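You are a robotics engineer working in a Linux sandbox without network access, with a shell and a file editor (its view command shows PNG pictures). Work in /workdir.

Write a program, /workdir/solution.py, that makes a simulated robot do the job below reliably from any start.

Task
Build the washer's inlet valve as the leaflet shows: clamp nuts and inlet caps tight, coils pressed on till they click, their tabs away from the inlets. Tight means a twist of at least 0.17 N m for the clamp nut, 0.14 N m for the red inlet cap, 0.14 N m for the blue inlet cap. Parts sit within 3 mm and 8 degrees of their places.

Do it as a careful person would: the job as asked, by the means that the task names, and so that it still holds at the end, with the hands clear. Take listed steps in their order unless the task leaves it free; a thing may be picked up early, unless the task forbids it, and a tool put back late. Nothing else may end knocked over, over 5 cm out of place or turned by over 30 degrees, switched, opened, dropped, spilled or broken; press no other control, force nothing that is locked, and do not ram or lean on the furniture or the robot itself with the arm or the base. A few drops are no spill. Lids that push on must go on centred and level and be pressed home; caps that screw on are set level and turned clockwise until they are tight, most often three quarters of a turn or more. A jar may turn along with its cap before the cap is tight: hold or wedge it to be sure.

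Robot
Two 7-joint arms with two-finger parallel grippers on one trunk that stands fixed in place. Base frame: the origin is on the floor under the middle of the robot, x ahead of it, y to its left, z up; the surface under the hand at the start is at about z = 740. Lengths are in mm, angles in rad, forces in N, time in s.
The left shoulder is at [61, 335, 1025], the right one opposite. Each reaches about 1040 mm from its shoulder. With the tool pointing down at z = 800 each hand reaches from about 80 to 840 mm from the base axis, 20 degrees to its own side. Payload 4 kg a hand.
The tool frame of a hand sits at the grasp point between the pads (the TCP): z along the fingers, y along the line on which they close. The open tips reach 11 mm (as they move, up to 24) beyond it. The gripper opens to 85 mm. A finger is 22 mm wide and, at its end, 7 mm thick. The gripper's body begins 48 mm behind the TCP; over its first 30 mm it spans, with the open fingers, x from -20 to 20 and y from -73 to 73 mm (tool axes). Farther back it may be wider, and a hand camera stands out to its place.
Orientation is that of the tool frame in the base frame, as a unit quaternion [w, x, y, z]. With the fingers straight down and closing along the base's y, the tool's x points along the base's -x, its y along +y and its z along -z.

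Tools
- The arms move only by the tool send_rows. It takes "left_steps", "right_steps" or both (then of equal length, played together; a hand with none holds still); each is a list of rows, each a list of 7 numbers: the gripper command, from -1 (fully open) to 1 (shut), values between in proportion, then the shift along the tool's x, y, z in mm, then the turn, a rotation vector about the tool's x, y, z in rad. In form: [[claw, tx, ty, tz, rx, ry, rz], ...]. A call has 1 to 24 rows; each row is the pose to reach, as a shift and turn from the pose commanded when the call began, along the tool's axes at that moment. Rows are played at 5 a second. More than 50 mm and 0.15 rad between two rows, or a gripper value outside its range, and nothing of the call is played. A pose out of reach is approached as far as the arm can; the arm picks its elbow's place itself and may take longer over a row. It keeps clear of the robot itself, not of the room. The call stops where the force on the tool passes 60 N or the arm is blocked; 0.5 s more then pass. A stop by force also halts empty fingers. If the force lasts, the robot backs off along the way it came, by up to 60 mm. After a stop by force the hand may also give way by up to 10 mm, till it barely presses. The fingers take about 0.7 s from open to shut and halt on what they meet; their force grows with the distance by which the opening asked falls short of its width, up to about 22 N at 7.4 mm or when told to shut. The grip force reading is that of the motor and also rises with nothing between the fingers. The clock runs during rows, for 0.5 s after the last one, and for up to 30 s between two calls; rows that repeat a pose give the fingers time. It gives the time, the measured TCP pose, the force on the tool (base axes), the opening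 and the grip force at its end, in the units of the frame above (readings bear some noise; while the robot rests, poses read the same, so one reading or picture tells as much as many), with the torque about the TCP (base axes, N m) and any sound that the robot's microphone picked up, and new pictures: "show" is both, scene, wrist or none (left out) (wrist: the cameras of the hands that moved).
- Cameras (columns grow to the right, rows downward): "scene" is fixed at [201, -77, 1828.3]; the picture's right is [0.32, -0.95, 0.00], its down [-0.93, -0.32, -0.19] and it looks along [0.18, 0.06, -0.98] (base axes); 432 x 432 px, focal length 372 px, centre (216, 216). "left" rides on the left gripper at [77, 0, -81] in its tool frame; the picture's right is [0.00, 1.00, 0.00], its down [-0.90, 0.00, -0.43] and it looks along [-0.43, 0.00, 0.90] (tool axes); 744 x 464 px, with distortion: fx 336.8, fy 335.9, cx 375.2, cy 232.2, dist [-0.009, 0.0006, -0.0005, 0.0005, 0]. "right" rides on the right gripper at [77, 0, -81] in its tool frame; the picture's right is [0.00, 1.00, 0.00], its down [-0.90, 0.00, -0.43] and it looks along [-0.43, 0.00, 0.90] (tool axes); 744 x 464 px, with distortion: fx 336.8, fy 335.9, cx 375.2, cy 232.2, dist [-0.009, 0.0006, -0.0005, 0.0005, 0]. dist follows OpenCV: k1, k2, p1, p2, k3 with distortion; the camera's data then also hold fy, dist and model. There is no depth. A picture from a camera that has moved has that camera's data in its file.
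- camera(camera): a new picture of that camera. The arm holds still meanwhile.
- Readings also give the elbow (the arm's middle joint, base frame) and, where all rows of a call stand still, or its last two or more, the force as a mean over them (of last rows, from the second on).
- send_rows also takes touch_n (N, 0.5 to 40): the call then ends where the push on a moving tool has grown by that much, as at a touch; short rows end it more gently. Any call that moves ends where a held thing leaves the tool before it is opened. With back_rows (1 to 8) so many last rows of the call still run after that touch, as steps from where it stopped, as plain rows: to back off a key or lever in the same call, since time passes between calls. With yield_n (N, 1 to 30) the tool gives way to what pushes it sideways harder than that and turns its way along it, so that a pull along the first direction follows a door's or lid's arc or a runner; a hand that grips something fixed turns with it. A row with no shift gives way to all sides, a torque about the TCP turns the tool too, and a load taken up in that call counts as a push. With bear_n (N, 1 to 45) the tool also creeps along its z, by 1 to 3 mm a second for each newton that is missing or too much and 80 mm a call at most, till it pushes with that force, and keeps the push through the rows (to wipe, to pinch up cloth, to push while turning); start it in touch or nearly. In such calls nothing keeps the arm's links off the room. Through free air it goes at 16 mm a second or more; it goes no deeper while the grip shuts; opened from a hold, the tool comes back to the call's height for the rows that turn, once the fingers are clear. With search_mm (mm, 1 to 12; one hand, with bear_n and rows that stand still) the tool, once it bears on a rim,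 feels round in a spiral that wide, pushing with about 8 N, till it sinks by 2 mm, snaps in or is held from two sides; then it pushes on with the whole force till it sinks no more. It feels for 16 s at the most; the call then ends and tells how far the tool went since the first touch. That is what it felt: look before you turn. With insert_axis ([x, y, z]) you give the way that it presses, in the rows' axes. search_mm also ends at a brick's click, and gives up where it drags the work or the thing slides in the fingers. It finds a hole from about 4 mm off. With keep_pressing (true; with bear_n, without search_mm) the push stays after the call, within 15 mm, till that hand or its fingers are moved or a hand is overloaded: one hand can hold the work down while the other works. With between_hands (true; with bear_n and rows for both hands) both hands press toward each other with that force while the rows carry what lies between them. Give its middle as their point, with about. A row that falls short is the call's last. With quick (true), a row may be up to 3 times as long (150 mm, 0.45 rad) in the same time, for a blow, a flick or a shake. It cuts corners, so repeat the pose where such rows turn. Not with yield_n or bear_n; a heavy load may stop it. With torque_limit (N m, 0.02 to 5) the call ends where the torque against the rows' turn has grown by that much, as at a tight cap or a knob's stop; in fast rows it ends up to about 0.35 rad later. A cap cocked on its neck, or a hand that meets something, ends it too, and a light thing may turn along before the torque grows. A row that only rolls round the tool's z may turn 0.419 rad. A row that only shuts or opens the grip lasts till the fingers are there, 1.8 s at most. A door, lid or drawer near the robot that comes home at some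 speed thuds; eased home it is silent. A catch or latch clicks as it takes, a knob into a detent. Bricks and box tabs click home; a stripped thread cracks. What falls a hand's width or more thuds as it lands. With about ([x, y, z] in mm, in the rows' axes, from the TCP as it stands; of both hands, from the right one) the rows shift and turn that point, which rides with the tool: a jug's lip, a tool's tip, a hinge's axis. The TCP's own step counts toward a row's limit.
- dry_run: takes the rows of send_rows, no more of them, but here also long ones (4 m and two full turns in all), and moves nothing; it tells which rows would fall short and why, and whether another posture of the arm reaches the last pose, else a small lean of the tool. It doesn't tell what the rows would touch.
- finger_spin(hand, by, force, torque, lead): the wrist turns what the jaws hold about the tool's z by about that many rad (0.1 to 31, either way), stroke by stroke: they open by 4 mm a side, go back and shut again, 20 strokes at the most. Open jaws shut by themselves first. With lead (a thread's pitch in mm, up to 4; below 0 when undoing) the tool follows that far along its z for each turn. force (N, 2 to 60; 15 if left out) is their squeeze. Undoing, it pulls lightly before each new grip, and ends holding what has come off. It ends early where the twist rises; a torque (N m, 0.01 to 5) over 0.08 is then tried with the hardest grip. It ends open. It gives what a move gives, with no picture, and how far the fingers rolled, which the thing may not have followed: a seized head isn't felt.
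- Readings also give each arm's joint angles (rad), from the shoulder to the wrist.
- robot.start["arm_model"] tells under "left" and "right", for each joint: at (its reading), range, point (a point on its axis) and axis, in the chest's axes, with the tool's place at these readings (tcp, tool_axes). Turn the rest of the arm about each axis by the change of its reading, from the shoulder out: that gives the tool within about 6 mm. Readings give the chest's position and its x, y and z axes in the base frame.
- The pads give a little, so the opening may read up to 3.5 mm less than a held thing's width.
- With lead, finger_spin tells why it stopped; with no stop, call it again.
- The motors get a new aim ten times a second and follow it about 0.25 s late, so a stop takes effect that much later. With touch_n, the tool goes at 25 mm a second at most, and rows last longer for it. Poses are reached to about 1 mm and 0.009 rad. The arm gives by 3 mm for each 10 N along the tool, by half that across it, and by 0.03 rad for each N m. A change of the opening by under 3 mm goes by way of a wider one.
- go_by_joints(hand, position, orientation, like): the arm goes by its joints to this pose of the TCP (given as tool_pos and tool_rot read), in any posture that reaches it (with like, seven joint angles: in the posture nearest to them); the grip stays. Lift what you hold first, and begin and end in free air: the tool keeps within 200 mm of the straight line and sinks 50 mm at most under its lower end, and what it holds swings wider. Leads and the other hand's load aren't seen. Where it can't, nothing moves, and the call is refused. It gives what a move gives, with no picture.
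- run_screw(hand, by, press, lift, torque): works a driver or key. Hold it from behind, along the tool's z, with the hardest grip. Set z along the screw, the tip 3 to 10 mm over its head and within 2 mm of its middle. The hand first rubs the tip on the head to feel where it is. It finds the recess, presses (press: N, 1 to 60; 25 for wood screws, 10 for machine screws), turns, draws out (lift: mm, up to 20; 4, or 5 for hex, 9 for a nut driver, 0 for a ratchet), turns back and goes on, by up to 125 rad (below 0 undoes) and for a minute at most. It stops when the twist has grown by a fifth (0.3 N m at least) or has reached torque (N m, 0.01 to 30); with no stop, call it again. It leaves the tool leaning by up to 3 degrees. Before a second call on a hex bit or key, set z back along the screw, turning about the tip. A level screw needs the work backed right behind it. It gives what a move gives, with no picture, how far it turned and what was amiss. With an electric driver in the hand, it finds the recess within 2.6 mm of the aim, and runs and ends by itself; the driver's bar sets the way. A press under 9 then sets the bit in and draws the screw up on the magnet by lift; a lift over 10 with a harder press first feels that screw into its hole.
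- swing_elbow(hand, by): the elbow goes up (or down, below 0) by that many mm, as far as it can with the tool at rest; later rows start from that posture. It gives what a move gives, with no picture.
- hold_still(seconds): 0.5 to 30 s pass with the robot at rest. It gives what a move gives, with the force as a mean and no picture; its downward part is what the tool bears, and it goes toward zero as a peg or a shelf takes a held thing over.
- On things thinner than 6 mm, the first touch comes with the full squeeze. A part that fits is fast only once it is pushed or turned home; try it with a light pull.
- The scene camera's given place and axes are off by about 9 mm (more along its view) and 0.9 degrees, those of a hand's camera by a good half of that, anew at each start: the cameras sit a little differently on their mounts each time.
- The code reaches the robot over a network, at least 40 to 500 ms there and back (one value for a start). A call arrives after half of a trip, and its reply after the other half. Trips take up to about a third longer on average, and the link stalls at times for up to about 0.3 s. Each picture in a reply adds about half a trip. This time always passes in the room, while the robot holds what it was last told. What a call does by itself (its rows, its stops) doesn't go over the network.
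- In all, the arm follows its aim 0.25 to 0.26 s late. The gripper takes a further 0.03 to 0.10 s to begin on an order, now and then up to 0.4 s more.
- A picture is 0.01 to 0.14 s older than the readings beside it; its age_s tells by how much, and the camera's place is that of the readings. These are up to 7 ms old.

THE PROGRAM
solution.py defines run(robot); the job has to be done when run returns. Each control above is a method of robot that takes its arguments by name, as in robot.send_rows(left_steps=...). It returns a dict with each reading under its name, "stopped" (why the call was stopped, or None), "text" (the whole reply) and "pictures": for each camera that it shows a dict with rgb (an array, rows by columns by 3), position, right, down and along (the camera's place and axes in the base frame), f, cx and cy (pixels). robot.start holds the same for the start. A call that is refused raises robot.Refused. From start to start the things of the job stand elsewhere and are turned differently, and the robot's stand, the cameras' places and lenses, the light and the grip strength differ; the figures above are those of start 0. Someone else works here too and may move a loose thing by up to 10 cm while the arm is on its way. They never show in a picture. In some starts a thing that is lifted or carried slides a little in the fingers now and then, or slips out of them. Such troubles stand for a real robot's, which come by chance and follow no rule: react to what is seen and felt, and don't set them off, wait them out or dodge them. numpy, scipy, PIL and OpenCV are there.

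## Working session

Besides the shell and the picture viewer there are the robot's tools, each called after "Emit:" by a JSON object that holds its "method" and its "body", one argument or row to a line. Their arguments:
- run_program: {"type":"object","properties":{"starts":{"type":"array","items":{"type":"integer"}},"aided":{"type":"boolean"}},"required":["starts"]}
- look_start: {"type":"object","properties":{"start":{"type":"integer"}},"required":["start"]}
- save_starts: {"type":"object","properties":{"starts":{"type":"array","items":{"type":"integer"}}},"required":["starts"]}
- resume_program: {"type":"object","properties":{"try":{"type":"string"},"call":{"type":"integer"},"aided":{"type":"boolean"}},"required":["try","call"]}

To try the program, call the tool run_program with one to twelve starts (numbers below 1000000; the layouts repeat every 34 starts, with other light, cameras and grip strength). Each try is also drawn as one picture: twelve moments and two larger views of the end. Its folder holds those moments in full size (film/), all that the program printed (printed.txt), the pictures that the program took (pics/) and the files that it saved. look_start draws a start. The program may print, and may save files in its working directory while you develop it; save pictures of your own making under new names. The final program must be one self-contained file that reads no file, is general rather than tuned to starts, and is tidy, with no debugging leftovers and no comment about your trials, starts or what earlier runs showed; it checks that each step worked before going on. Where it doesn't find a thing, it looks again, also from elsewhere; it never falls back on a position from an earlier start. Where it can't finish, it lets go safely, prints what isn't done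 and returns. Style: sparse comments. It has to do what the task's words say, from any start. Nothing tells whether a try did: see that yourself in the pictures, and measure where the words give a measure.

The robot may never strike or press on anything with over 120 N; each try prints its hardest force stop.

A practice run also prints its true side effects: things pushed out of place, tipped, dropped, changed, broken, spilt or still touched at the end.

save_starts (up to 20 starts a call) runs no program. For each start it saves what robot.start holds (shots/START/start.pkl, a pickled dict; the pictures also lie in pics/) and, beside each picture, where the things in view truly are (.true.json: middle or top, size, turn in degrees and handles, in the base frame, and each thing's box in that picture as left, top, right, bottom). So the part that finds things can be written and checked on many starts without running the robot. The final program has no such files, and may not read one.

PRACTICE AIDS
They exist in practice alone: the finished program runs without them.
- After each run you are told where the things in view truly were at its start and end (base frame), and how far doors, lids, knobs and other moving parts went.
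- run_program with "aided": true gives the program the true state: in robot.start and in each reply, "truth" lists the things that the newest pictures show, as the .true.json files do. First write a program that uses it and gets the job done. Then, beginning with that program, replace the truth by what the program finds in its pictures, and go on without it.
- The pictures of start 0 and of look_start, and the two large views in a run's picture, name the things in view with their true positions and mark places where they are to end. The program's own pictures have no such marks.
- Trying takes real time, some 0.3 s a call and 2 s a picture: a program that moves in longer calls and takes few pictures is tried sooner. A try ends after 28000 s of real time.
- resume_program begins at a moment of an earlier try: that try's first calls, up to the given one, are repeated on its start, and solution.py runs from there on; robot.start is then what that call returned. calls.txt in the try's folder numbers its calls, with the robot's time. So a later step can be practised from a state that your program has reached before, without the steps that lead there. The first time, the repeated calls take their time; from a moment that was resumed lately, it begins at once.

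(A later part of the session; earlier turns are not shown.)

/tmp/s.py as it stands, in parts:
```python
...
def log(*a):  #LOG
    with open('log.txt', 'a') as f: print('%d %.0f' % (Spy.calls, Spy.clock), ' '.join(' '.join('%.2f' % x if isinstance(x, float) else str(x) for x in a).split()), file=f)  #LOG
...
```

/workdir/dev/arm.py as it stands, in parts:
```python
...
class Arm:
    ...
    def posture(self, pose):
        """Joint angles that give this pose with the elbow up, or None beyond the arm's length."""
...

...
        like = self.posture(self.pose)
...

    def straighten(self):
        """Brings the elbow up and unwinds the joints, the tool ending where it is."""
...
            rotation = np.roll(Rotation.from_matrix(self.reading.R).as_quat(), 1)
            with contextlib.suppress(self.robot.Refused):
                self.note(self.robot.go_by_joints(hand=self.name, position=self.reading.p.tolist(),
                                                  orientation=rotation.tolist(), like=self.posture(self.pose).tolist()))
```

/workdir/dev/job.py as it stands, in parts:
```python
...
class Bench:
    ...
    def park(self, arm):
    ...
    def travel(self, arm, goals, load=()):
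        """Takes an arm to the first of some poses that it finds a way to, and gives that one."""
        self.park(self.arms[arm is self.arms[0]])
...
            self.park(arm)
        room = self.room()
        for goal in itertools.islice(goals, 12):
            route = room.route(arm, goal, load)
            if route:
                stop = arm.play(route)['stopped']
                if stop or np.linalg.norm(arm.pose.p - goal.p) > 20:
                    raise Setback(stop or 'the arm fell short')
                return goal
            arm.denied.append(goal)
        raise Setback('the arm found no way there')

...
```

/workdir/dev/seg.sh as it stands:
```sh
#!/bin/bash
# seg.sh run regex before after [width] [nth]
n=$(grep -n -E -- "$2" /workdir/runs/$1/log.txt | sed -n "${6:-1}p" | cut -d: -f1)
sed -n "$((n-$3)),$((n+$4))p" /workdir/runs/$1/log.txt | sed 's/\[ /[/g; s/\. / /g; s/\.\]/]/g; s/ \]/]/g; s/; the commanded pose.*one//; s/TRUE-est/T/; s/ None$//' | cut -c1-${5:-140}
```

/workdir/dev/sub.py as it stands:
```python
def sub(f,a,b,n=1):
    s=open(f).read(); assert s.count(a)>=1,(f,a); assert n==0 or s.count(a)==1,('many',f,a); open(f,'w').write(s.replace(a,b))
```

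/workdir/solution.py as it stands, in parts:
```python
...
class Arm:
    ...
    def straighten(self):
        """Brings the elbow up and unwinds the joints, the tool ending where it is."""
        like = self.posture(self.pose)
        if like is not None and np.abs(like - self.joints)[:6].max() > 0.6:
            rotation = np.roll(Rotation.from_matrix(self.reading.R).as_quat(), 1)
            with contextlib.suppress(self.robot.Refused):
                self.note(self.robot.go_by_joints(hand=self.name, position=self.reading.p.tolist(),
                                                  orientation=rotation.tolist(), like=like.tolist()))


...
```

```bash
cd /workdir/dev && python3 - <<'E'
from sub import sub
sub('arm.py','''    def straighten(self):
        """Brings the elbow up and unwinds the joints, the tool ending where it is."""
        like = self.posture(self.pose)
        if like is not None and np.abs(like - self.joints)[:6].max() > 0.6:
            rotation''','''    def winding(self):
        """How far the joints have strayed from the plain posture."""
        like = self.posture(self.pose)
        return 0 if like is None or abs(like[5]) < 0.4 else np.abs(like - self.joints)[:6].max()

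    def straighten(self):
        """Brings the elbow up and unwinds the joints, the tool ending where it is."""
        if self.winding() > 0.6:
            rotation''')
sub('arm.py','like=like.tolist()','like=self.posture(self.pose).tolist()')
sub('job.py','''        room = self.room()
        for goal in itertools.islice(goals, 12):
''','''        if arm.winding() > 1.1 and not load:
            log('unwind', arm.name, arm.joints, arm.posture(arm.pose))  #LOG
            self.park(arm)
        room = self.room()
        for goal in itertools.islice(goals, 12):
''')
E
./seg.sh 019_start16 'in the way on the mat' 5 4 150; echo; ./seg.sh 019_start16 'green coil was not caught' 3 22 150; echo; ./seg.sh 019_start20 '== seat 13' 0 26 135
```

```text
411 611 == seat 8 plunger guide
417 623 measure plunger guide [-122.7 374.6 8.9] tilt 0 sc 1072 fit 0.65 lead 1074 last 0.72 shift [0.1 -0.4 -0.4] T [0.2 0.2 1.4] tilt 0
421 633 grasp left gap 12.80 of 13.00 err [-0.6 0.2 0.7] lean 0 F [-0.2 0 0.3] rest 0
425 637 held plunger guide share 0.37 shift [0 0 10.2] [-0 -0 0] gap 12.80 T [1.3 -0.7 -7.1] tilt 1
433 646 set down plunger guide left 8.48 [-140.8 164.2 8.5]
433 646 SETBACK something is in the way on the mat
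437 650 held plunger guide share 0.66 shift [0 0 11.1] [-0 -0 -0] gap 12.80 T [1.5 -0.1 3.7] tilt 0
445 661 set down plunger guide left -2.51 [-125.4 284.5 -2.5]
457 686 measure plunger guide [-123.7 290.2 21.1] tilt 0 sc 1265 fit 0.76 lead 1321 last 0.75 shift [1.7 5.7 -0.2] T [0.3 0.6 1.2] tilt 0
461 696 grasp left gap 12.30 of 13.00 err [-0 0.3 0.4] lean 0 F [-0.6 0.3 -0.8] rest 0

714 1579 == seat 13 green coil
726 1601 measure green coil [92 -382.4 2.2] tilt 89 sc 956 fit 0.52 lead 417 last 0.49 shift [-0.1 0.2 -0] T [1 0.6 0.4] tilt 90
730 1610 grasp right gap 34.00 of 30.00 err [1.1 -2.4 2] lean 23 F [-0.3 0.6 1.2] rest 90
731 1611 SETBACK the green coil was not caught as meant
742 1631 seek green coil [91.3 -382.6 2.6] tilt 90 sc 958 fit 0.49 lead 409
751 1645 measure green coil [91.4 -382.7 2] tilt 90 sc 947 fit 0.51 lead 427 last 0.52 shift [0.1 -0.1 -0.6] T [0.6 0.9 0.6] tilt 90
755 1655 grasp right gap 34.50 of 30.00 err [0.9 -1.4 1.4] lean 24 F [0.3 0.2 0] rest 90
756 1656 SETBACK the green coil was not caught as meant
767 1675 seek green coil [103 -380.6 2.6] tilt 90 sc 901 fit 0.49 lead 333
776 1690 measure green coil [103.2 -380.6 2.8] tilt 90 sc 821 fit 0.45 lead 318 last 0.32 shift [0.2 0 0.2] T [0.1 0.8 0.9] tilt 90
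780 1699 grasp right gap 29.20 of 30.00 err [-1.6 -0.2 -1] lean 43 F [0.5 -0.9 0.7] rest 0
784 1705 held green coil share 0.64 shift [-0.6 0 -0.8] [-0 -0 0] gap 29.20 T [0.6 0.1 0.2] tilt 1
792 1716 set down green coil left 1.56 [9.5 -284.7 1.6]
804 1737 measure green coil [9.2 -284.7 13.7] tilt 0 sc 1339 fit 0.68 lead 84 last 0.63 shift [-0.3 0 0.6] T [0.3 0.3 -0.3] tilt 0
807 1742 SETBACK the arm fell short
814 1753 measure green coil [9.4 -284.6 13.5] tilt 0 sc 1236 fit 0.63 lead 99 last 0.67 shift [0.2 0.1 0.5] T [0.1 0.2 -0.2] tilt 0
818 1760 grasp right gap 28.80 of 30 err [-0.5 0.9 0.5] lean 0 F [-0.2 -0.5 0.6] rest
822 1764 held green coil share 0.76 shift [-0.3 0 0] [0 -0 -0] gap 28.80 T [0.2 -0.5 0.9] tilt 0
822 1764 tab -0.50
830 1775 touch green coil [0.2 0.5 8] entry 27.70 F [-0.4 -1 -0.1]
831 1777 ! send_rows None snap
831 1777 press 5 {} [-0 -0.1 0.2] F [-1.7 -0.8 2.8] snap
837 1784 verify green coil share 0.85 [0.1 0.2 0] 0.50 T [0.1 -0.1 0.8] tilt 0
837 1784 == seat 14 blue coil
860 1823 measure blue coil [139.6 32 1.6] tilt 91 sc 935 fit 0.47 lead 467 last 0.55 shift [-0.4 0.2 -0.4] T [0.1 0.1 1.3] tilt 90
863 1826 measure blue coil [139.6 31.9 1.7] tilt 91 sc 947 fit 0.48 lead 459 last 0.50 shift [-0 -0.1 0.1] T [0.2 0.1 0.9] tilt 90

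496 1053 == seat 13 green coil
503 1064 measure green coil [32 -349.9 13.4] tilt 1 sc 733 fit 0.38 lead 83 last 0.11 shift [0.1 0.3 -0.1] T [-0.2 -0 0.3] tilt 0
503 1064 SETBACK the green coil is no longer where it was seen
513 1077 seek green coil [32.2 -350.1 13.5] tilt 0 sc 834 fit 0.42 lead 67
520 1085 measure green coil [32 -350 13.4] tilt 1 sc 756 fit 0.39 lead 54 last 0.12 shift [-0.2 0.1 -0.1] T [-0.1 0.1 0.3] tilt 0
520 1085 SETBACK the green coil is no longer where it was seen
530 1097 seek green coil [32 -350 13.5] tilt 0 sc 780 fit 0.39 lead 7
540 1113 measure green coil [32 -349.8 13.1] tilt 0 sc 891 fit 0.45 lead 78 last 0.13 shift [-0 0.2 -0.4] T [-0.1 -0.1 0.6] tilt 0
540 1113 SETBACK the green coil is no longer where it was seen
550 1125 seek green coil [32 -350.2 13.5] tilt 0 sc 776 fit 0.39 lead 11
560 1141 measure green coil [31.9 -349.8 13.7] tilt 0 sc 889 fit 0.45 lead 79 last 0.12 shift [-0.2 0.4 0.2] T [-0 -0 0] tilt 0
560 1141 SETBACK the green coil is no longer where it was seen
636 1199 survey 24 5 of 6 MB 290
647 1229 seek green coil [32.1 -350 13.6] tilt 0 sc 820 fit 0.41 lead 57
654 1239 measure green coil [31.9 -350.1 13.6] tilt 1 sc 758 fit 0.40 lead 59 last 0.13 shift [-0.2 -0.1 -0] T [-0.2 0.2 0.2] tilt 0
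654 1239 SETBACK the green coil is no longer where it was seen
664 1251 seek green coil [31.7 -350.2 13.2] tilt 0 sc 831 fit 0.42 lead 73
671 1260 measure green coil [32 -349.9 14] tilt 1 sc 767 fit 0.40 lead 53 last 0.13 shift [0.3 0.3 0.8] T [-0 0 -0.2] tilt 0
671 1260 SETBACK the green coil is no longer where it was seen
681 1274 seek green coil [31.9 -349.9 13.6] tilt 0 sc 813 fit 0.41 lead 55
688 1282 measure green coil [32 -350.1 13.6] tilt 1 sc 772 fit 0.40 lead 49 last 0.15 shift [0.1 -0.2 0.1] T [-0.2 0.2 0.1] tilt 0
692 1290 grasp right gap 30.00 of 30 err [-0.7 -1.5 0.4] lean 0 F [-1.4 -0.1 0.4] rest
696 1295 held green coil share 0.73 shift [0 0 0] [0 -0 -0] gap 30.00 T [0.1 -0.1 0.1] tilt 1
696 1295 tab -0.50
701 1304 ! send_rows stopped in row 22 (right hand): the force on the tool changed by as much as was asked; the commanded pose now lies
701 1304 touch green coil [-0.1 0.2 1] entry 27.70 F [1.3 0.1 -2.6] snap
704 1308 verify green coil share 0.79 [0.1 -0.1 0] 0.50 T [-0.2 0 0.4] tilt 0
```

```bash
cd /workdir/dev && ls && wc -l geom.py shapes.py view.py parts.py clues.py arm.py room.py plan.py log.py job.py && cat build.sh && cat geom.py shapes.py
```

```text
arm.py
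base0.py
bg.py
build.sh
cal.pkl
cal2.pkl
calib.py
clues.py
data.py
dbg.py
dd.py
ev.sh
exp1.py
exp2.py
fit2.py
fitdims.py
fitfix.py
fitparts.py
fix.json
geom.py
job.py
job_v1.py
leaf.pkl
lg.sh
log.py
mkresume.py
parts.py
plan.py
po.pkl
po2.pkl
recal.pkl
recal.py
room.py
seg.sh
shapes.py
slips.py
st.py
stats.py
sub.py
sv.py
t1.py
t2.py
t3.py
t4.py
tc.py
th.py
ti.py
tm.py
tm2.py
tp.py
tq.py
tr.py
truevalves.npy
tv.py
ty.py
tz.py
valves.npy
view.py
view0.py
   202 geom.py
    46 shapes.py
   200 view.py
   114 parts.py
   385 clues.py
   154 arm.py
   107 room.py
   207 plan.py
    26 log.py
   546 job.py
  1987 total
#!/bin/bash
# ./build.sh [final]
cd /workdir/dev; pat='#DEV'; [ "$1" = final ] && pat='#DEV\|#LOG'
for f in geom shapes view parts clues arm room plan log job; do grep -v "$pat" $f.py; echo; done | cat -s > /tmp/s.py
python3 - <<'P'
import re
s=open('/tmp/s.py').read()
s=re.sub(r'\n+(?=(def |class |@functools|# -----))',lambda m:'\n\n\n',s)
s=re.sub(r'(@functools[^\n]*)\n\n\n',r'\1\n',s)
s=re.sub(r'(# -----[^\n]*)\n\n\n',r'\1\n\n',s)
open('/workdir/solution.py','w').write(s.rstrip()+'\n')
P
cd /workdir; python3 -c "import solution" && wc -l solution.py
"""Builds the washer's inlet valve with two arms, guided by the hand cameras and by touch."""
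import contextlib
import copy
import functools
import itertools
import re

import cv2
import numpy as np
from scipy.spatial import ConvexHull
from scipy.spatial.transform import Rotation

cv2.setNumThreads(1)
X, Y, Z = np.eye(3)
DOWN = np.diag([-1.0, 1.0, -1.0])


class Setback(Exception):
    """A step went wrong in a way that another try may mend."""


# ---------------------------------------------------------------- frames

def unit(v):
    return v / np.maximum(np.linalg.norm(v, axis=-1, keepdims=True), 1e-12)


def turn(vector):
    return cv2.Rodrigues(np.asarray(vector, float))[0]


def spin(degrees):
    return turn(Z * np.radians(degrees))


def turn_between(a, b):
    return Rotation.from_matrix(a.T @ b).as_rotvec()


def angle(a, b):
    return np.degrees(np.arccos(np.clip(unit(a) @ unit(b), -1, 1)))


def heading(v):
    return np.degrees(np.arctan2(v[1], v[0]))


def along_axis(axis, toward=X):
    """Axes with z on the given axis and x as near as can be to 'toward'."""
    y = unit(np.cross(axis, toward + 1e-6 * np.array([0.3, 0.5, 0.8])))
    return np.stack([np.cross(y, axis), y, np.broadcast_to(axis, y.shape)], -1)


class Pose:
    def __init__(self, p=(0, 0, 0), R=np.eye(3)):
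        self.p, self.R = np.array(p, float), np.array(R, float)

    def __call__(self, points):
        return np.asarray(points, float) @ self.R.T + self.p

    def __matmul__(self, other):
        return Pose(self(other.p), self.R @ other.R)

    def local(self, points):
        return (np.asarray(points, float) - self.p) @ self.R

    def inverse(self):
        return Pose(-self.p @ self.R, self.R.T)

    def moved(self, shift):
        return Pose(self.p + shift, self.R)

    def nudged(self, x):
        """Shifted (mm) and turned (degrees) along and about its own axes."""
        return self @ Pose(x[:3], turn(np.radians(x[3:6])))

    @property
    def axis(self):
        return self.R[:, 2]


def lattice(*axes):
    return np.stack(np.meshgrid(*axes, indexing='ij'), -1).reshape(-1, len(axes)).astype(float)


def climb(score, x, spread, rounds=6, count=96):
    """Cross-entropy search for the best score near x."""
    random = np.random.default_rng(0)
    x, spread = np.array(x, float), np.array(spread, float)
    for _ in range(rounds):
        tries = x + random.standard_normal((count, len(x))) * spread
        tries[0] = x
        best = tries[np.argsort(-score(tries))[:count // 8]]
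        x, spread = best.mean(0), 0.7 * best.std(0) + 0.3 * spread
    return x, score(x[None])[0]


def least_squares(residuals, x, weights, scale, firmness):
    """Robust Gauss-Newton steps; firmness holds each unknown near zero."""
    for _ in range(2):
        r = residuals(x)
        J = np.array([(residuals(x + e * 1e-3) - r) / 1e-3 for e in np.eye(len(x))])
        JW = J * weights / (1 + (r / scale) ** 2)
        x = x - np.linalg.solve(JW @ J.T + np.diag(firmness), JW @ r + firmness * x)
    return x


# ---------------------------------------------------------------- shapes

(RED, GREEN, BLUE, YELLOW, BRASS, CREAM, WHITE, BLACK, STEEL, MIRROR, GLINT, LID,
 SLATE, WOOD, FLOOR, MAT, TABLE) = range(17)


class Lathe:
    """A turned solid; rows are (radius, height, material up to the next row), outside to the right."""

    def __init__(self, rows, at=(0, 0, 0), axis=Z):
        self.pose = Pose(at, along_axis(axis))
        rows = np.array(rows, float)
        self.r, self.z, self.material = rows[:, 0], rows[:, 1], rows[:-1, 2].astype(int)

    def cast(self, origin, rays):
        o, d = self.pose.local(origin), rays @ self.pose.R
        r0, z0, dr, dz = (v[:, None] for v in (self.r[:-1], self.z[:-1], np.diff(self.r), np.diff(self.z)))
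        flat = np.abs(dz[:, 0]) < 1e-6
        dd, od, oo = (d[:, :2] ** 2).sum(1), d[:, :2] @ o[:2], o[:2] @ o[:2]
        t = np.empty((len(flat), len(d)))
        with np.errstate(all='ignore'):
            tf = (z0[flat] - o[2]) / d[:, 2]
            s = (np.sqrt(oo + 2 * tf * od + tf * tf * dd) - r0[flat]) / dr[flat]
            t[flat] = np.where((s >= 0) & (s <= 1) & (tf > 0), tf, np.inf)
            k = dr[~flat] / dz[~flat]
            radius = r0[~flat] + k * (o[2] - z0[~flat])
            a, b, c = dd - (k * d[:, 2]) ** 2, od - radius * k * d[:, 2], oo - radius ** 2
            tc = (-b - np.sign(dz[~flat]) * np.sqrt(b * b - a * c)) / a
            s = (o[2] + tc * d[:, 2] - z0[~flat]) / dz[~flat]
            t[~flat] = np.where((s >= 0) & (s <= 1) & (tc > 0), tc, np.inf)
        return t.min(0), self.material[t.argmin(0)]

    def edges(self, eye, step):
        e = self.pose.local(eye)
        points, tangents = [], []
        for r, z in sorted(set(zip(self.r, self.z))):
            if r > 0:
                a = np.linspace(0, 2 * np.pi, max(10, int(2 * np.pi * r / step)), endpoint=False)
                points.append(np.c_[r * np.cos(a), r * np.sin(a), np.full(len(a), z)])
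                tangents.append(np.c_[-np.sin(a), np.cos(a), 0 * a])
        for r0, z0, dr, dz in zip(self.r, self.z, np.diff(self.r), np.diff(self.z)):
            if dz > 1.5:
                c = (r0 + dr / dz * (e[2] - z0)) / max(np.hypot(*e[:2]), 1e-6)
                n = max(1, round(dz / step))
                s = (np.arange(n)[:, None] + 0.5) / n
                for a in np.arctan2(e[1], e[0]) + np.arccos(c) * np.array([1, -1]) if abs(c) < 1 else ():
                    out = np.array([np.cos(a), np.sin(a), 0])
                    points.append((r0 + s * dr) * out + (z0 + s * dz) * Z)
                    tangents.append(np.tile(unit(dr * out + dz * Z), (n, 1)))
        return self.pose(np.vstack(points)), np.vstack(tangents) @ self.pose.R.T


class Box:
    def __init__(self, xs, ys, zs, material):
        self.low, self.high = np.sort(np.array([xs, ys, zs], float)).T
        self.material = material

    def cast(self, origin, rays):
        with np.errstate(all='ignore'):
            a, b = (self.low - origin) / rays, (self.high - origin) / rays
        near, far = np.minimum(a, b).max(1), np.maximum(a, b).min(1)
        return np.where((near <= far) & (near > 0), near, np.inf), np.full(len(rays), self.material)

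    def edges(self, eye, step):
        points, tangents = [], []
        size = self.high - self.low
        for k in range(3):
            n = round(size[k] / step)
            for corner in lattice(*[(0, 1) if width > 1 else [0.5] for width in np.delete(size, k)]):
                s = np.tile(np.insert(corner, k, 0), (n, 1))
                s[:, k] = (np.arange(n) + 0.5) / max(n, 1)
                points.append(self.low + s * size)
                tangents.append(np.tile(np.eye(3)[k], (n, 1)))
        return np.vstack(points), np.vstack(tangents)


def cast(solids, origin, rays):
    """Distance to and material of what each ray meets first (inf and -1 for nothing)."""
    depth, material = np.full(len(rays), np.inf), np.full(len(rays), -1)
    for solid in solids:
        t, m = solid.cast(origin, rays)
        material = np.where(t < depth, m, material)
        depth = np.minimum(t, depth)
    return depth, material


def outline(solids, eye, step):
    """Visible edge points, their tangents, and whether the material changes across them."""
    points, tangents = (np.vstack(a) for a in zip(*(s.edges(eye, step) for s in solids)))
    distance = np.linalg.norm(points - eye, axis=1)
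    across = 0.02 * unit(np.cross(tangents, points - eye))
    depth, material = cast(solids, eye, unit(np.vstack([points + across, points - across]) - eye))
    depth, material = depth.reshape(2, -1) - distance, material.reshape(2, -1)
    seen = (depth.min(0) > -3.5) & (depth.max(0) > -0.6) & (depth.min(0) < 3.5)
    return points[seen], tangents[seen], (material[0] != material[1])[seen]
from geom import *  #DEV

# The valve's frame: origin on the mat under the middle of the base plate, x from the inlets
# toward the chambers, y toward the hot side.
ROW_X, INLET_X = 24.1, -33.9
CHAMBER_Y, INLET_Y, STUD_Y = 48.0, 40.0, 95.0
BASE_HALF, BASE_TOP = (64.3, 119.6), 13.8
TABLE_Z, TABLE_FRONT, TABLE_LEFT = -12.0, -235.6, 439.4


def valve_body():
    top = BASE_TOP
    solids = [Box((-BASE_HALF[0], BASE_HALF[0]), (-BASE_HALF[1], BASE_HALF[1]), (1.3, top), SLATE),
              Lathe([(10.5, -48, WHITE), (10.5, 48, WHITE)], (ROW_X, 0, 26), Y)]
    for side, colour in ((1, RED), (0, GREEN), (-1, BLUE)):
        solids += [Lathe([(16.5, top, WHITE), (16.5, 43.3, WHITE), (13.4, 43.3, WHITE), (13.4, 40.1, WHITE),
                          (3.7, 40.1, BLACK), (0, 40.1, BLACK)], (ROW_X, side * CHAMBER_Y, 0)),
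                   Lathe([(5.3, 24, colour), (5.3, 62.1, colour), (0, 62.1, colour)],
                         (0, side * CHAMBER_Y, 23.6), X)]
    for side, colour in ((1, RED), (-1, BLUE)):
        solids += [Lathe([(17, top, colour), (17, 30.7, colour), (12.4, 30.7, WHITE), (12.4, 44.8, WHITE),
                          (9.4, 44.8, WHITE), (9.4, 30.7, WHITE), (0, 30.7, WHITE)], (INLET_X, side * INLET_Y, 0)),
                   Lathe([(7.7, -22, WHITE), (7.7, 24, WHITE)], (0, side * INLET_Y, 23.2), X),
                   Lathe([(8.9, top, STEEL), (8.9, 54.8, STEEL), (2.5, 54.8, STEEL), (2.5, 70, STEEL),
                          (0, 70, STEEL)], (ROW_X, side * STUD_Y, 0)),
                   Box((-40, -27.6), (side * 65, side * 99.3), (top, top + 0.1), WHITE)]
        solids += [Lathe([(3.4, top + 0.6, WHITE), (0, top + 0.6, WHITE)], (x, side * 111.2, 0)) for x in (-56, 56)]
    return solids


VALVE = valve_body()

BOARD = [Box((-195, 103.3), (-349.6, 349.6), (TABLE_Z, -0.1), WOOD), Box((-192.6, 100.9), (-347.2, 347.2), (-1, 0), MAT)]
RINGS = [Lathe([(9.2, 0, WOOD), (9.2, 6.5, WOOD), (4.4, 6.5, WOOD), (4.4, 0, WOOD)], (-46, y, 0)) for y in (174, 242, 310)]
LEAFLET = [Box((0, 150), (-212, 212), (0, 300), WHITE)]
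LEAFLET_RIM = [Box((-7, 150), (-219, 219), (-5, 300), WHITE)]


def leaflet_pose(x, y, yaw):
    return Pose((x, y, TABLE_Z), spin(yaw) @ turn(Y * np.radians(30)))


def ground(points):
    """The height of the table, the board or the valve's base under some points."""
    over = [((points[..., :2] >= box.low[:2]) & (points[..., :2] <= box.high[:2])).all(-1) for box in (VALVE[0], BOARD[0])]
    return np.select(over, [BASE_TOP, 0.0], TABLE_Z)
```

```bash
cd /workdir/dev && cat view.py parts.py
```

```text
from shapes import *  #DEV


# ---------------------------------------------------------------- pictures

CAMERA = Pose((77, 0, -81), np.array([[0, 1, 0], [-0.90259, 0, -0.43051], [-0.43051, 0, 0.90259]]).T)


def tip_reach(gap):
    return np.sqrt(57.15 ** 2 - (gap / 2 - 5.2) ** 2) - 32.5


@functools.lru_cache(2)
def straightening(fx, fy, cx, cy, dist, size):
    K = np.array([[fx, 0, cx], [0, fy, cy], [0, 0, 1]])
    return cv2.initUndistortRectifyMap(K, np.array(dist), None, K, size, cv2.CV_16SC2)


def sample(image, uv):
    flat = np.ascontiguousarray(uv, np.float32).reshape(-1, uv.shape[-2], 2)
    out = cv2.remap(image, flat, None, cv2.INTER_LINEAR, borderMode=cv2.BORDER_CONSTANT)
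    return out.reshape(uv.shape[:-1] + image.shape[2:])


def blurred(image, sigma):
    return cv2.GaussianBlur(image, (0, 0), sigma)


def finger_hulls(gap):
    y, z = gap / 2, tip_reach(gap)
    pad = lattice((-11, 11), (y, y + 7.5), (z - 38, z))
    backing = lattice((-11, 11), (y + 2, y + 14), (z - 44, z - 6))
    links = np.vstack([lattice((-20, 20), (y, y + 32), (z - 50, z - 37)), lattice((-20, 20), (0, 73), (-70, -50))])
    return [hull * [1, side, 1] for hull in (pad, backing, links) for side in (1, -1)]


class View:
    """A hand camera's picture with the distortion taken out."""

    def __init__(self, picture, gap):
        self.f = np.array([picture['f'], picture.get('fy', picture['f'])])
        self.c = np.array([picture['cx'], picture['cy']])
        self.size = picture['rgb'].shape[1::-1]
        maps = straightening(*self.f, *self.c, tuple(picture.get('dist', np.zeros(5))), self.size)
        self.rgb = cv2.remap(picture['rgb'], *maps, cv2.INTER_CUBIC, borderMode=cv2.BORDER_REPLICATE)
        U, _, V = np.linalg.svd(np.array([picture['right'], picture['down'], picture['along']]).T)
        self.given, self.gap = Pose(picture['position'], U @ V), gap

    def place(self, tool, mount, margin=3):
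        """Sets where the picture was taken from, and masks the fingers."""
        self.tool, self.pose = tool, tool @ mount
        self.free = np.zeros(self.size[::-1], np.uint8)
        self.free[3:-3, 3:-3] = 1
        for hull in finger_hulls(self.gap):
            corners = cv2.convexHull(np.int32(self.project(hull, mount).clip(-9000, 9000)))
            cv2.fillConvexPoly(self.free, corners, 0)
            cv2.polylines(self.free, [corners], True, 0, 2 * margin)
        return self

    def project(self, points, pose=None):
        q = (pose or self.pose).local(points)
        return q[..., :2] / np.maximum(q[..., 2:], 1) * self.f + self.c

    def rays(self, uv):
        q = (uv - self.c) / self.f
        return unit(np.concatenate([q, np.ones_like(q[..., :1])], -1)) @ self.pose.R.T

    def sees(self, points):
        return sample(self.free, self.project(np.atleast_2d(points))) > 0

    def match(self, points, tangents, reach):
        """For each edge point: the nearest clear edge in the picture, its normal and its weight."""
        uv = self.project(points)
        along = unit(self.project(points + 0.1 * tangents) - uv)
        normal = along[:, ::-1] * [1, -1]
        steps = np.arange(-reach - 2, reach + 2.1, 0.5)
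        line = uv[:, None] + steps[:, None] * normal[:, None]
        profile = sum(sample(self.rgb, line + d * along[:, None]).astype(np.float32) for d in (-1.2, -0.4, 0.4, 1.2)) / 4
        profile = (profile[:, :-2] + 2 * profile[:, 1:-1] + profile[:, 2:]) / 4
        slope = np.linalg.norm(profile[:, 2:] - profile[:, :-2], axis=2) / (profile.mean((1, 2))[:, None] + 25)
        steps, before, here, after = steps[3:-3], slope[:, :-2], slope[:, 1:-1], slope[:, 2:]
        merit = np.sqrt(here) * np.exp(-0.5 * (steps / (0.6 * reach)) ** 2) * (here >= before) * (here > after)
        best = np.arange(len(uv)), merit.argmax(1)
        before, here, after = before[best], here[best], after[best]
        offset = steps[best[1]] + 0.25 * np.clip((before - after) / np.minimum(before - 2 * here + after, -1e-9), -1, 1)
        weight = (merit[best] > 0) * np.clip((here - 0.02) / 0.08, 0, 1) * self.sees(points)
        return uv + offset[:, None] * normal, normal, weight


class Edges:
    """The edges of some solids, paired with those that a picture shows near them."""

    def __init__(self, view, solids, pose, reach, step, screens=()):
        eye = view.pose.p
        points, tangents, marked = outline(solids, pose.local(eye), step)
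        seen, sight = view.sees(pose(points)), pose(points) - eye
        for others, place in screens:
            seen &= cast(others, place.local(eye), unit(sight) @ place.R)[0] > np.linalg.norm(sight, axis=1) - 2
        seen[0] = True
        self.view, self.points, self.worth = view, points[seen], 0.4 + 0.6 * marked[seen]
        self.found, self.normal, weight = view.match(pose(self.points), tangents[seen] @ pose.R.T, reach)
        self.weight = weight * self.worth

    def misses(self, pose, camera=None):
        return ((self.view.project(pose(self.points), camera) - self.found) * self.normal).sum(1)


# ---------------------------------------------------------------- the valve and the leaflet

PAINT = np.full((TABLE + 1, 3), 100.0)
PAINT[[SLATE, WHITE, RED, BLUE, GREEN, MAT, TABLE, BLACK]] = [
    (70, 72, 80), (170, 165, 155), (140, 30, 30), (30, 60, 120), (50, 120, 60), (85, 105, 130), (115, 118, 110), (40, 40, 40)]


def valve_pattern(eye, step):
    rays = unit(lattice(np.arange(-80, 81, step), np.arange(-135, 136, step), [BASE_TOP]) - eye)
    depth, material = cast(VALVE, eye, rays)
    depth = np.where(material < 0, -eye[2] / rays[:, 2], depth)
    return eye + depth[:, None] * rays, np.where(material < 0, MAT, material)


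def placed(points, tries, z):
    """The points shifted and turned by each row (x, y, yaw) of tries."""
    points, tries = np.float32(points), np.float32(tries)
    c, s = np.cos(np.radians(tries[:, 2:3])), np.sin(np.radians(tries[:, 2:3]))
    x, y = points[:, 0], points[:, 1]
    return np.stack([tries[:, :1] + c * x - s * y, tries[:, 1:2] + s * x + c * y, z + points[:, 2] + 0 * c], -1)


def likeness(view, blur):
    """A function that correlates the picture's colours at some places with those of given materials."""
    image = np.dstack([blurred(np.log(view.rgb + np.float32(15)), blur), view.free])

    def score(places, materials):
        seen = sample(image, view.project(places))
        weight = seen[..., 3:]
        a, b = (c - (c * weight).sum(1, keepdims=True) / (weight.sum(1, keepdims=True) + 1e-3)
                for c in (seen[..., :3], np.float32(np.log(PAINT[materials] + 15))))
        a, b = (c - 0.6 * c.mean(2, keepdims=True) for c in (a, b))
        aa, bb, ab = ((c * weight).sum((1, 2)) for c in (a * a, b * b, a * b))
        return ab / np.sqrt(aa * bb + 1e-3) * np.sqrt(weight.mean((1, 2)))
    return score


def find_pattern(views, points, materials, z, tries, spread):
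    """The (x, y, yaw) at which a pattern best fits the views, and how well."""
    def scores(blur):
        scorers = [likeness(view, blur) for view in views]
        return lambda rows: sum(score(placed(points, rows, z), materials) for score in scorers) / len(views)
    score = scores(5)
    coarse = np.concatenate([score(tries[i:i + 400]) for i in range(0, len(tries), 400)])
    del score
    return climb(scores(3), tries[coarse.argmax()], spread)


def find_valve(views, z):
    tries = lattice(np.arange(320, 780, 14), np.arange(-260, 300, 14), np.arange(-40, 41, 10))
    (x, y, yaw), score = find_pattern(views, *valve_pattern(5000 * Z, 11), z, tries, (8, 8, 5))
    return Pose((x, y, z), spin(yaw)), score


def calibrate(views, mount, rough):
    """Corrects the valve's frame and the camera's mount together. Also gives the share of edges that fit."""
    x = np.zeros(10)
    if rough:
        patterns = [(view, likeness(view, 2.5), *valve_pattern(view.pose.p, 7)) for view in views]
        x[[0, 1, 3, 4, 5, 6]] = climb(lambda rows: sum(
            score(placed(points, rows, 0) - (rows[:, 3:] @ view.pose.R.T)[:, None], materials)
            for view, score, points, materials in patterns), np.zeros(6), (5, 5, 1.5, 4, 4, 6), 10, 64)[0]
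    for reach in (6, 4, 3, 2, 2) if rough else (4, 2, 2):
        for view in views:
            view.pose = view.tool @ mount.nudged(x[4:])
        edges = [Edges(view, solids, Pose(x[:3], spin(x[3])), reach, step)
                 for view in views for solids, step in ((VALVE, 4), (BOARD + RINGS, 8))]

        def misses(x):
            valve, camera = Pose(x[:3], spin(x[3])), mount.nudged(x[4:])
            return np.concatenate([e.misses(valve, e.view.tool @ camera) for e in edges])
        x = least_squares(misses, x, np.concatenate([e.weight for e in edges]), reach / 3,
                          np.array([0.01, 0.01, 0.1, 0.01, 0.04, 0.04, 0.04, 4, 4, 4]))
    fit = np.concatenate([e.weight for e in edges]) @ np.exp(-misses(x) ** 2) / sum(e.worth.sum() for e in edges)
    return Pose(x[:3], spin(x[3])), mount.nudged(x[4:]), fit


def find_leaflet(views):
    """Finds the sheet by the three dark drawings along its foot."""
    sheet = lattice([0], np.arange(-205, 206, 10), np.arange(4, 100, 10))
    y, z = sheet[:, 1:].T
    ink = np.select([(abs(y + 125) < 65) & (abs(z - 45) < 36), np.hypot((y - 26) / 58, (z - 42 - 0.2 * (y - 26)) / 28) < 1,
                     np.hypot((y - 152) / 44, (z - 40) / 24) < 1], [SLATE, SLATE, STEEL], WHITE)
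    front = lattice((-6, -16), np.arange(-220, 221, 10), [0])
    points, materials = np.vstack([sheet @ leaflet_pose(0, 0, 0).R.T, front]), np.r_[ink, np.full(len(front), TABLE)]
    tries = lattice(np.arange(130, 330, 12), np.arange(-180, 181, 15), np.arange(-28, 29, 4))
    place, score = find_pattern(views, points, materials, TABLE_Z, tries, (7, 9, 3))
    for reach in (5, 3):
        edges = [Edges(view, LEAFLET, leaflet_pose(*place), reach, 8) for view in views]
        weights = np.concatenate([e.weight * (e.points[:, 0] < 1) for e in edges])
        place = place + least_squares(lambda x: np.concatenate([e.misses(leaflet_pose(*place + x)) for e in edges]),
                                      np.zeros(3), weights, reach / 3, np.ones(3))
    return leaflet_pose(*place), score
from shapes import *  #DEV


# ---------------------------------------------------------------- parts

EDGE_WORTH = 4.0


class Kind:
    """A sort of loose part. Its frame has the origin in the middle of its foot and z up, as it is fitted.

    bands are the (radius, bottom, top) stretches that the fingers may hold; for fitting they hold the first,
    with their tips at the height 'tips'. 'lying' is the tilt at which the part rests on its side.
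    """

    def __init__(self, name, colour, solids, bands=(), tips=0, lying=90, turned=True):
        self.name, self.colour, self.solids, self.turned = name, colour, solids, turned
        self.bands, self.tips, self.lying = bands, tips, lying
        self.pieces = [solid.edges(1e3 * X, 5)[0] for solid in solids]
        self.skin = np.vstack(self.pieces)
        self.hull = self.skin[ConvexHull(self.skin).vertices]
        self.middle = self.skin[:, 2].max() / 2 * Z
        self.radius = np.linalg.norm(self.skin - self.middle, axis=1).max()
        self.looks, self.body = {}, self if turned else Kind(name, colour, solids[:1])

    def samples(self, eye, faces, edges):
        """Rows (point, tangent, material, weight) that sample the faces and then the edges seen from the eye."""
        R, count = along_axis(unit(self.middle - eye)), 200
        for _ in range(2):
            k = np.arange(count) + 0.5
            disc = 1.05 * self.radius * np.sqrt(k / count)[:, None] * np.c_[np.cos(2.39996 * k), np.sin(2.39996 * k), 0 * k]
            rays = unit(self.middle + disc @ R.T - eye)
            depth, material = cast(self.solids, eye, rays)
            hit, area = material >= 0, np.pi * (1.05 * self.radius) ** 2 / count
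            count = int(count * faces / max(hit.sum(), 4))
        points, tangents, marked = outline(self.solids, eye, self.radius * 8 / edges)
        length = self.radius * 8 / edges * np.linalg.norm(np.cross(tangents, R[:, 2]), axis=1)
        rows = [np.c_[eye + depth[hit, None] * rays[hit], 0 * rays[hit], material[hit], np.full(hit.sum(), area)],
                np.c_[points, tangents, 0 * length, EDGE_WORTH * length * (0.5 + 0.5 * marked)]]
        rows = np.vstack([some[np.linspace(0, len(some) - 1, n).round().astype(int)] * np.r_[np.ones(7), len(some) / n]
                          for some, n in zip(rows, (faces, edges))])
        rows[:, :3] -= self.middle
        return np.float32(rows)

    def look(self, polar, azimuth):
        if (polar, azimuth) not in self.looks:
            eye = self.middle + (170 + 4 * self.radius) * (spin(azimuth) @ turn(Y * np.radians(polar)))[:, 2]
            self.looks[polar, azimuth] = self.samples(eye, *[90 if self.turned else 150] * 2)
        return self.looks[polar, azimuth]


def coil(name, colour):
    body = Lathe([(6.8, 0, STEEL), (14.7, 0, colour), (14.7, 26.1, STEEL), (6.8, 26.1, colour), (6.8, 0, colour)])
    spades = [Box((19, 26.8), (y - 0.4, y + 0.4), (14.5, 20.8), BRASS) for y in (-4.35, 4.35)]
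    return Kind(name, colour, [body, Box((12.8, 19), (-7.4, 7.4), (13.3, 23.3), colour), *spades],
                [(15, 2, 24)], 8, turned=False)


def cap(name, colour):
    return Kind(name, colour, [Lathe([(0, 28, colour), (14, 28, colour), (14, 0, colour), (17.2, 0, colour),
                                      (17.2, 30.7, colour), (16, 32.6, LID), (0, 32.6, LID)])], [(17.2, 1, 31)], 21)


def plate():
    holes = [Lathe([(r, 12.05, BLACK), (0, 12.05, BLACK)], (0, y, 0))
             for y, r in ((0, 7), (CHAMBER_Y, 7), (-CHAMBER_Y, 7), (STUD_Y, 3.5), (-STUD_Y, 3.5))]
    flanges = [Box((side * 18, side * 20.4), (-108, 108), (0, 9), MIRROR) for side in (1, -1)]
    return Kind('retainer plate', STEEL, [Box((-20.4, 20.4), (-108, 108), (9, 12), STEEL), *flanges, *holes],
                [(20.4, 0, 12)], 2, turned=False)


DIAPHRAGM = Kind('diaphragm', BLACK, [Lathe([
    (0, 0, BLACK), (11.6, 0, BLACK), (11.6, 9.8, BLACK), (9.2, 11.8, WHITE), (5.9, 11.8, BLACK), (5.9, 4.5, MIRROR),
    (0, 4.5, MIRROR)])], [(11.9, 0, 10.5)], 4.5)
PLUNGER = Kind('plunger', GLINT, [Lathe([
    (0, 0.4, GLINT), (3.9, 0.4, MIRROR), (3.9, 24, GLINT), (0, 24, GLINT)])], [(4, 1, 24)], 10)
GUIDE = Kind('plunger guide', CREAM, [Lathe([
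    (0, 8.8, CREAM), (13.4, 8.8, CREAM), (13.4, 0, CREAM), (16.4, 0, CREAM), (16.4, 11.8, CREAM), (6.5, 11.8, CREAM),
    (6.5, 42.7, CREAM), (0, 42.7, CREAM)])], [(6.5, 13, 42), (16.4, 0, 11)], 20, 107)
NUT = Kind('clamp nut', BRASS, [Lathe([
    (3.2, 0, BRASS), (6.9, 0, BRASS), (6.9, 10.6, BRASS), (12.3, 10.6, BRASS), (12.3, 18.3, BRASS), (11.5, 19.4, BRASS),
    (3.2, 19.4, BLACK), (3.2, 0, BLACK)])], [(12.3, 10.4, 19.2), (6.9, 0, 10)], 8)
SCREEN = Kind('filter screen', YELLOW, [Lathe([
    (0, 0, MIRROR), (8.8, 0, MIRROR), (8.8, 10.7, YELLOW), (11.3, 10.7, YELLOW), (11.3, 13, YELLOW),
    (3.4, 13, YELLOW), (3.4, 23.7, YELLOW), (0, 23.7, YELLOW)])], [(3.4, 13, 24), (8.8, 0, 10.5)], 15, 77)
PLATE = plate()
RED_COIL, GREEN_COIL, BLUE_COIL = coil('red coil', RED), coil('green coil', GREEN), coil('blue coil', BLUE)
RED_CAP, BLUE_CAP = cap('red inlet cap', RED), cap('blue inlet cap', BLUE)
KINDS = [PLATE, GREEN_COIL, RED_CAP, RED_COIL, BLUE_CAP, BLUE_COIL, GUIDE, SCREEN, NUT, DIAPHRAGM, PLUNGER]


class Part:
    """A part at a pose. score, fit and lead (over the same part upside down) tell how well pictures bear it out."""

    def __init__(self, kind, pose, score=0.0, fit=0.0):
        self.kind, self.pose, self.score, self.fit, self.lead = kind, pose, score, fit, 0.0
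        self.centre = pose(kind.middle)


def leaflet_steps():
    """The parts at their places, in the leaflet's order."""
    rows = [(kind, ROW_X, y, z) for kind, z in ((DIAPHRAGM, 40.1), (PLUNGER, 45.6), (GUIDE, 43.5))
            for y in (CHAMBER_Y, 0, -CHAMBER_Y)]
    rows += [(PLATE, ROW_X, 0, 46.2), (NUT, ROW_X, STUD_Y, 58.1), (NUT, ROW_X, -STUD_Y, 58.1),
             (RED_COIL, ROW_X, CHAMBER_Y, 58.5), (GREEN_COIL, ROW_X, 0, 58.5), (BLUE_COIL, ROW_X, -CHAMBER_Y, 58.5),
             (SCREEN, INLET_X, INLET_Y, 33.8), (SCREEN, INLET_X, -INLET_Y, 33.8),
             (RED_CAP, INLET_X, INLET_Y, 31.8), (BLUE_CAP, INLET_X, -INLET_Y, 31.8)]
    return [Part(kind, Pose(place)) for kind, *place in rows]


SEATS = leaflet_steps()
# For what is screwed on: the thread's lead, how far over its seat the thread takes, and the least twist that is tight.
THREADS = {NUT: (1.0, 6.4, 0.17), RED_CAP: (2.0, 4.8, 0.14), BLUE_CAP: (2.0, 4.8, 0.14)}
COILS = (RED_COIL, GREEN_COIL, BLUE_COIL)
```

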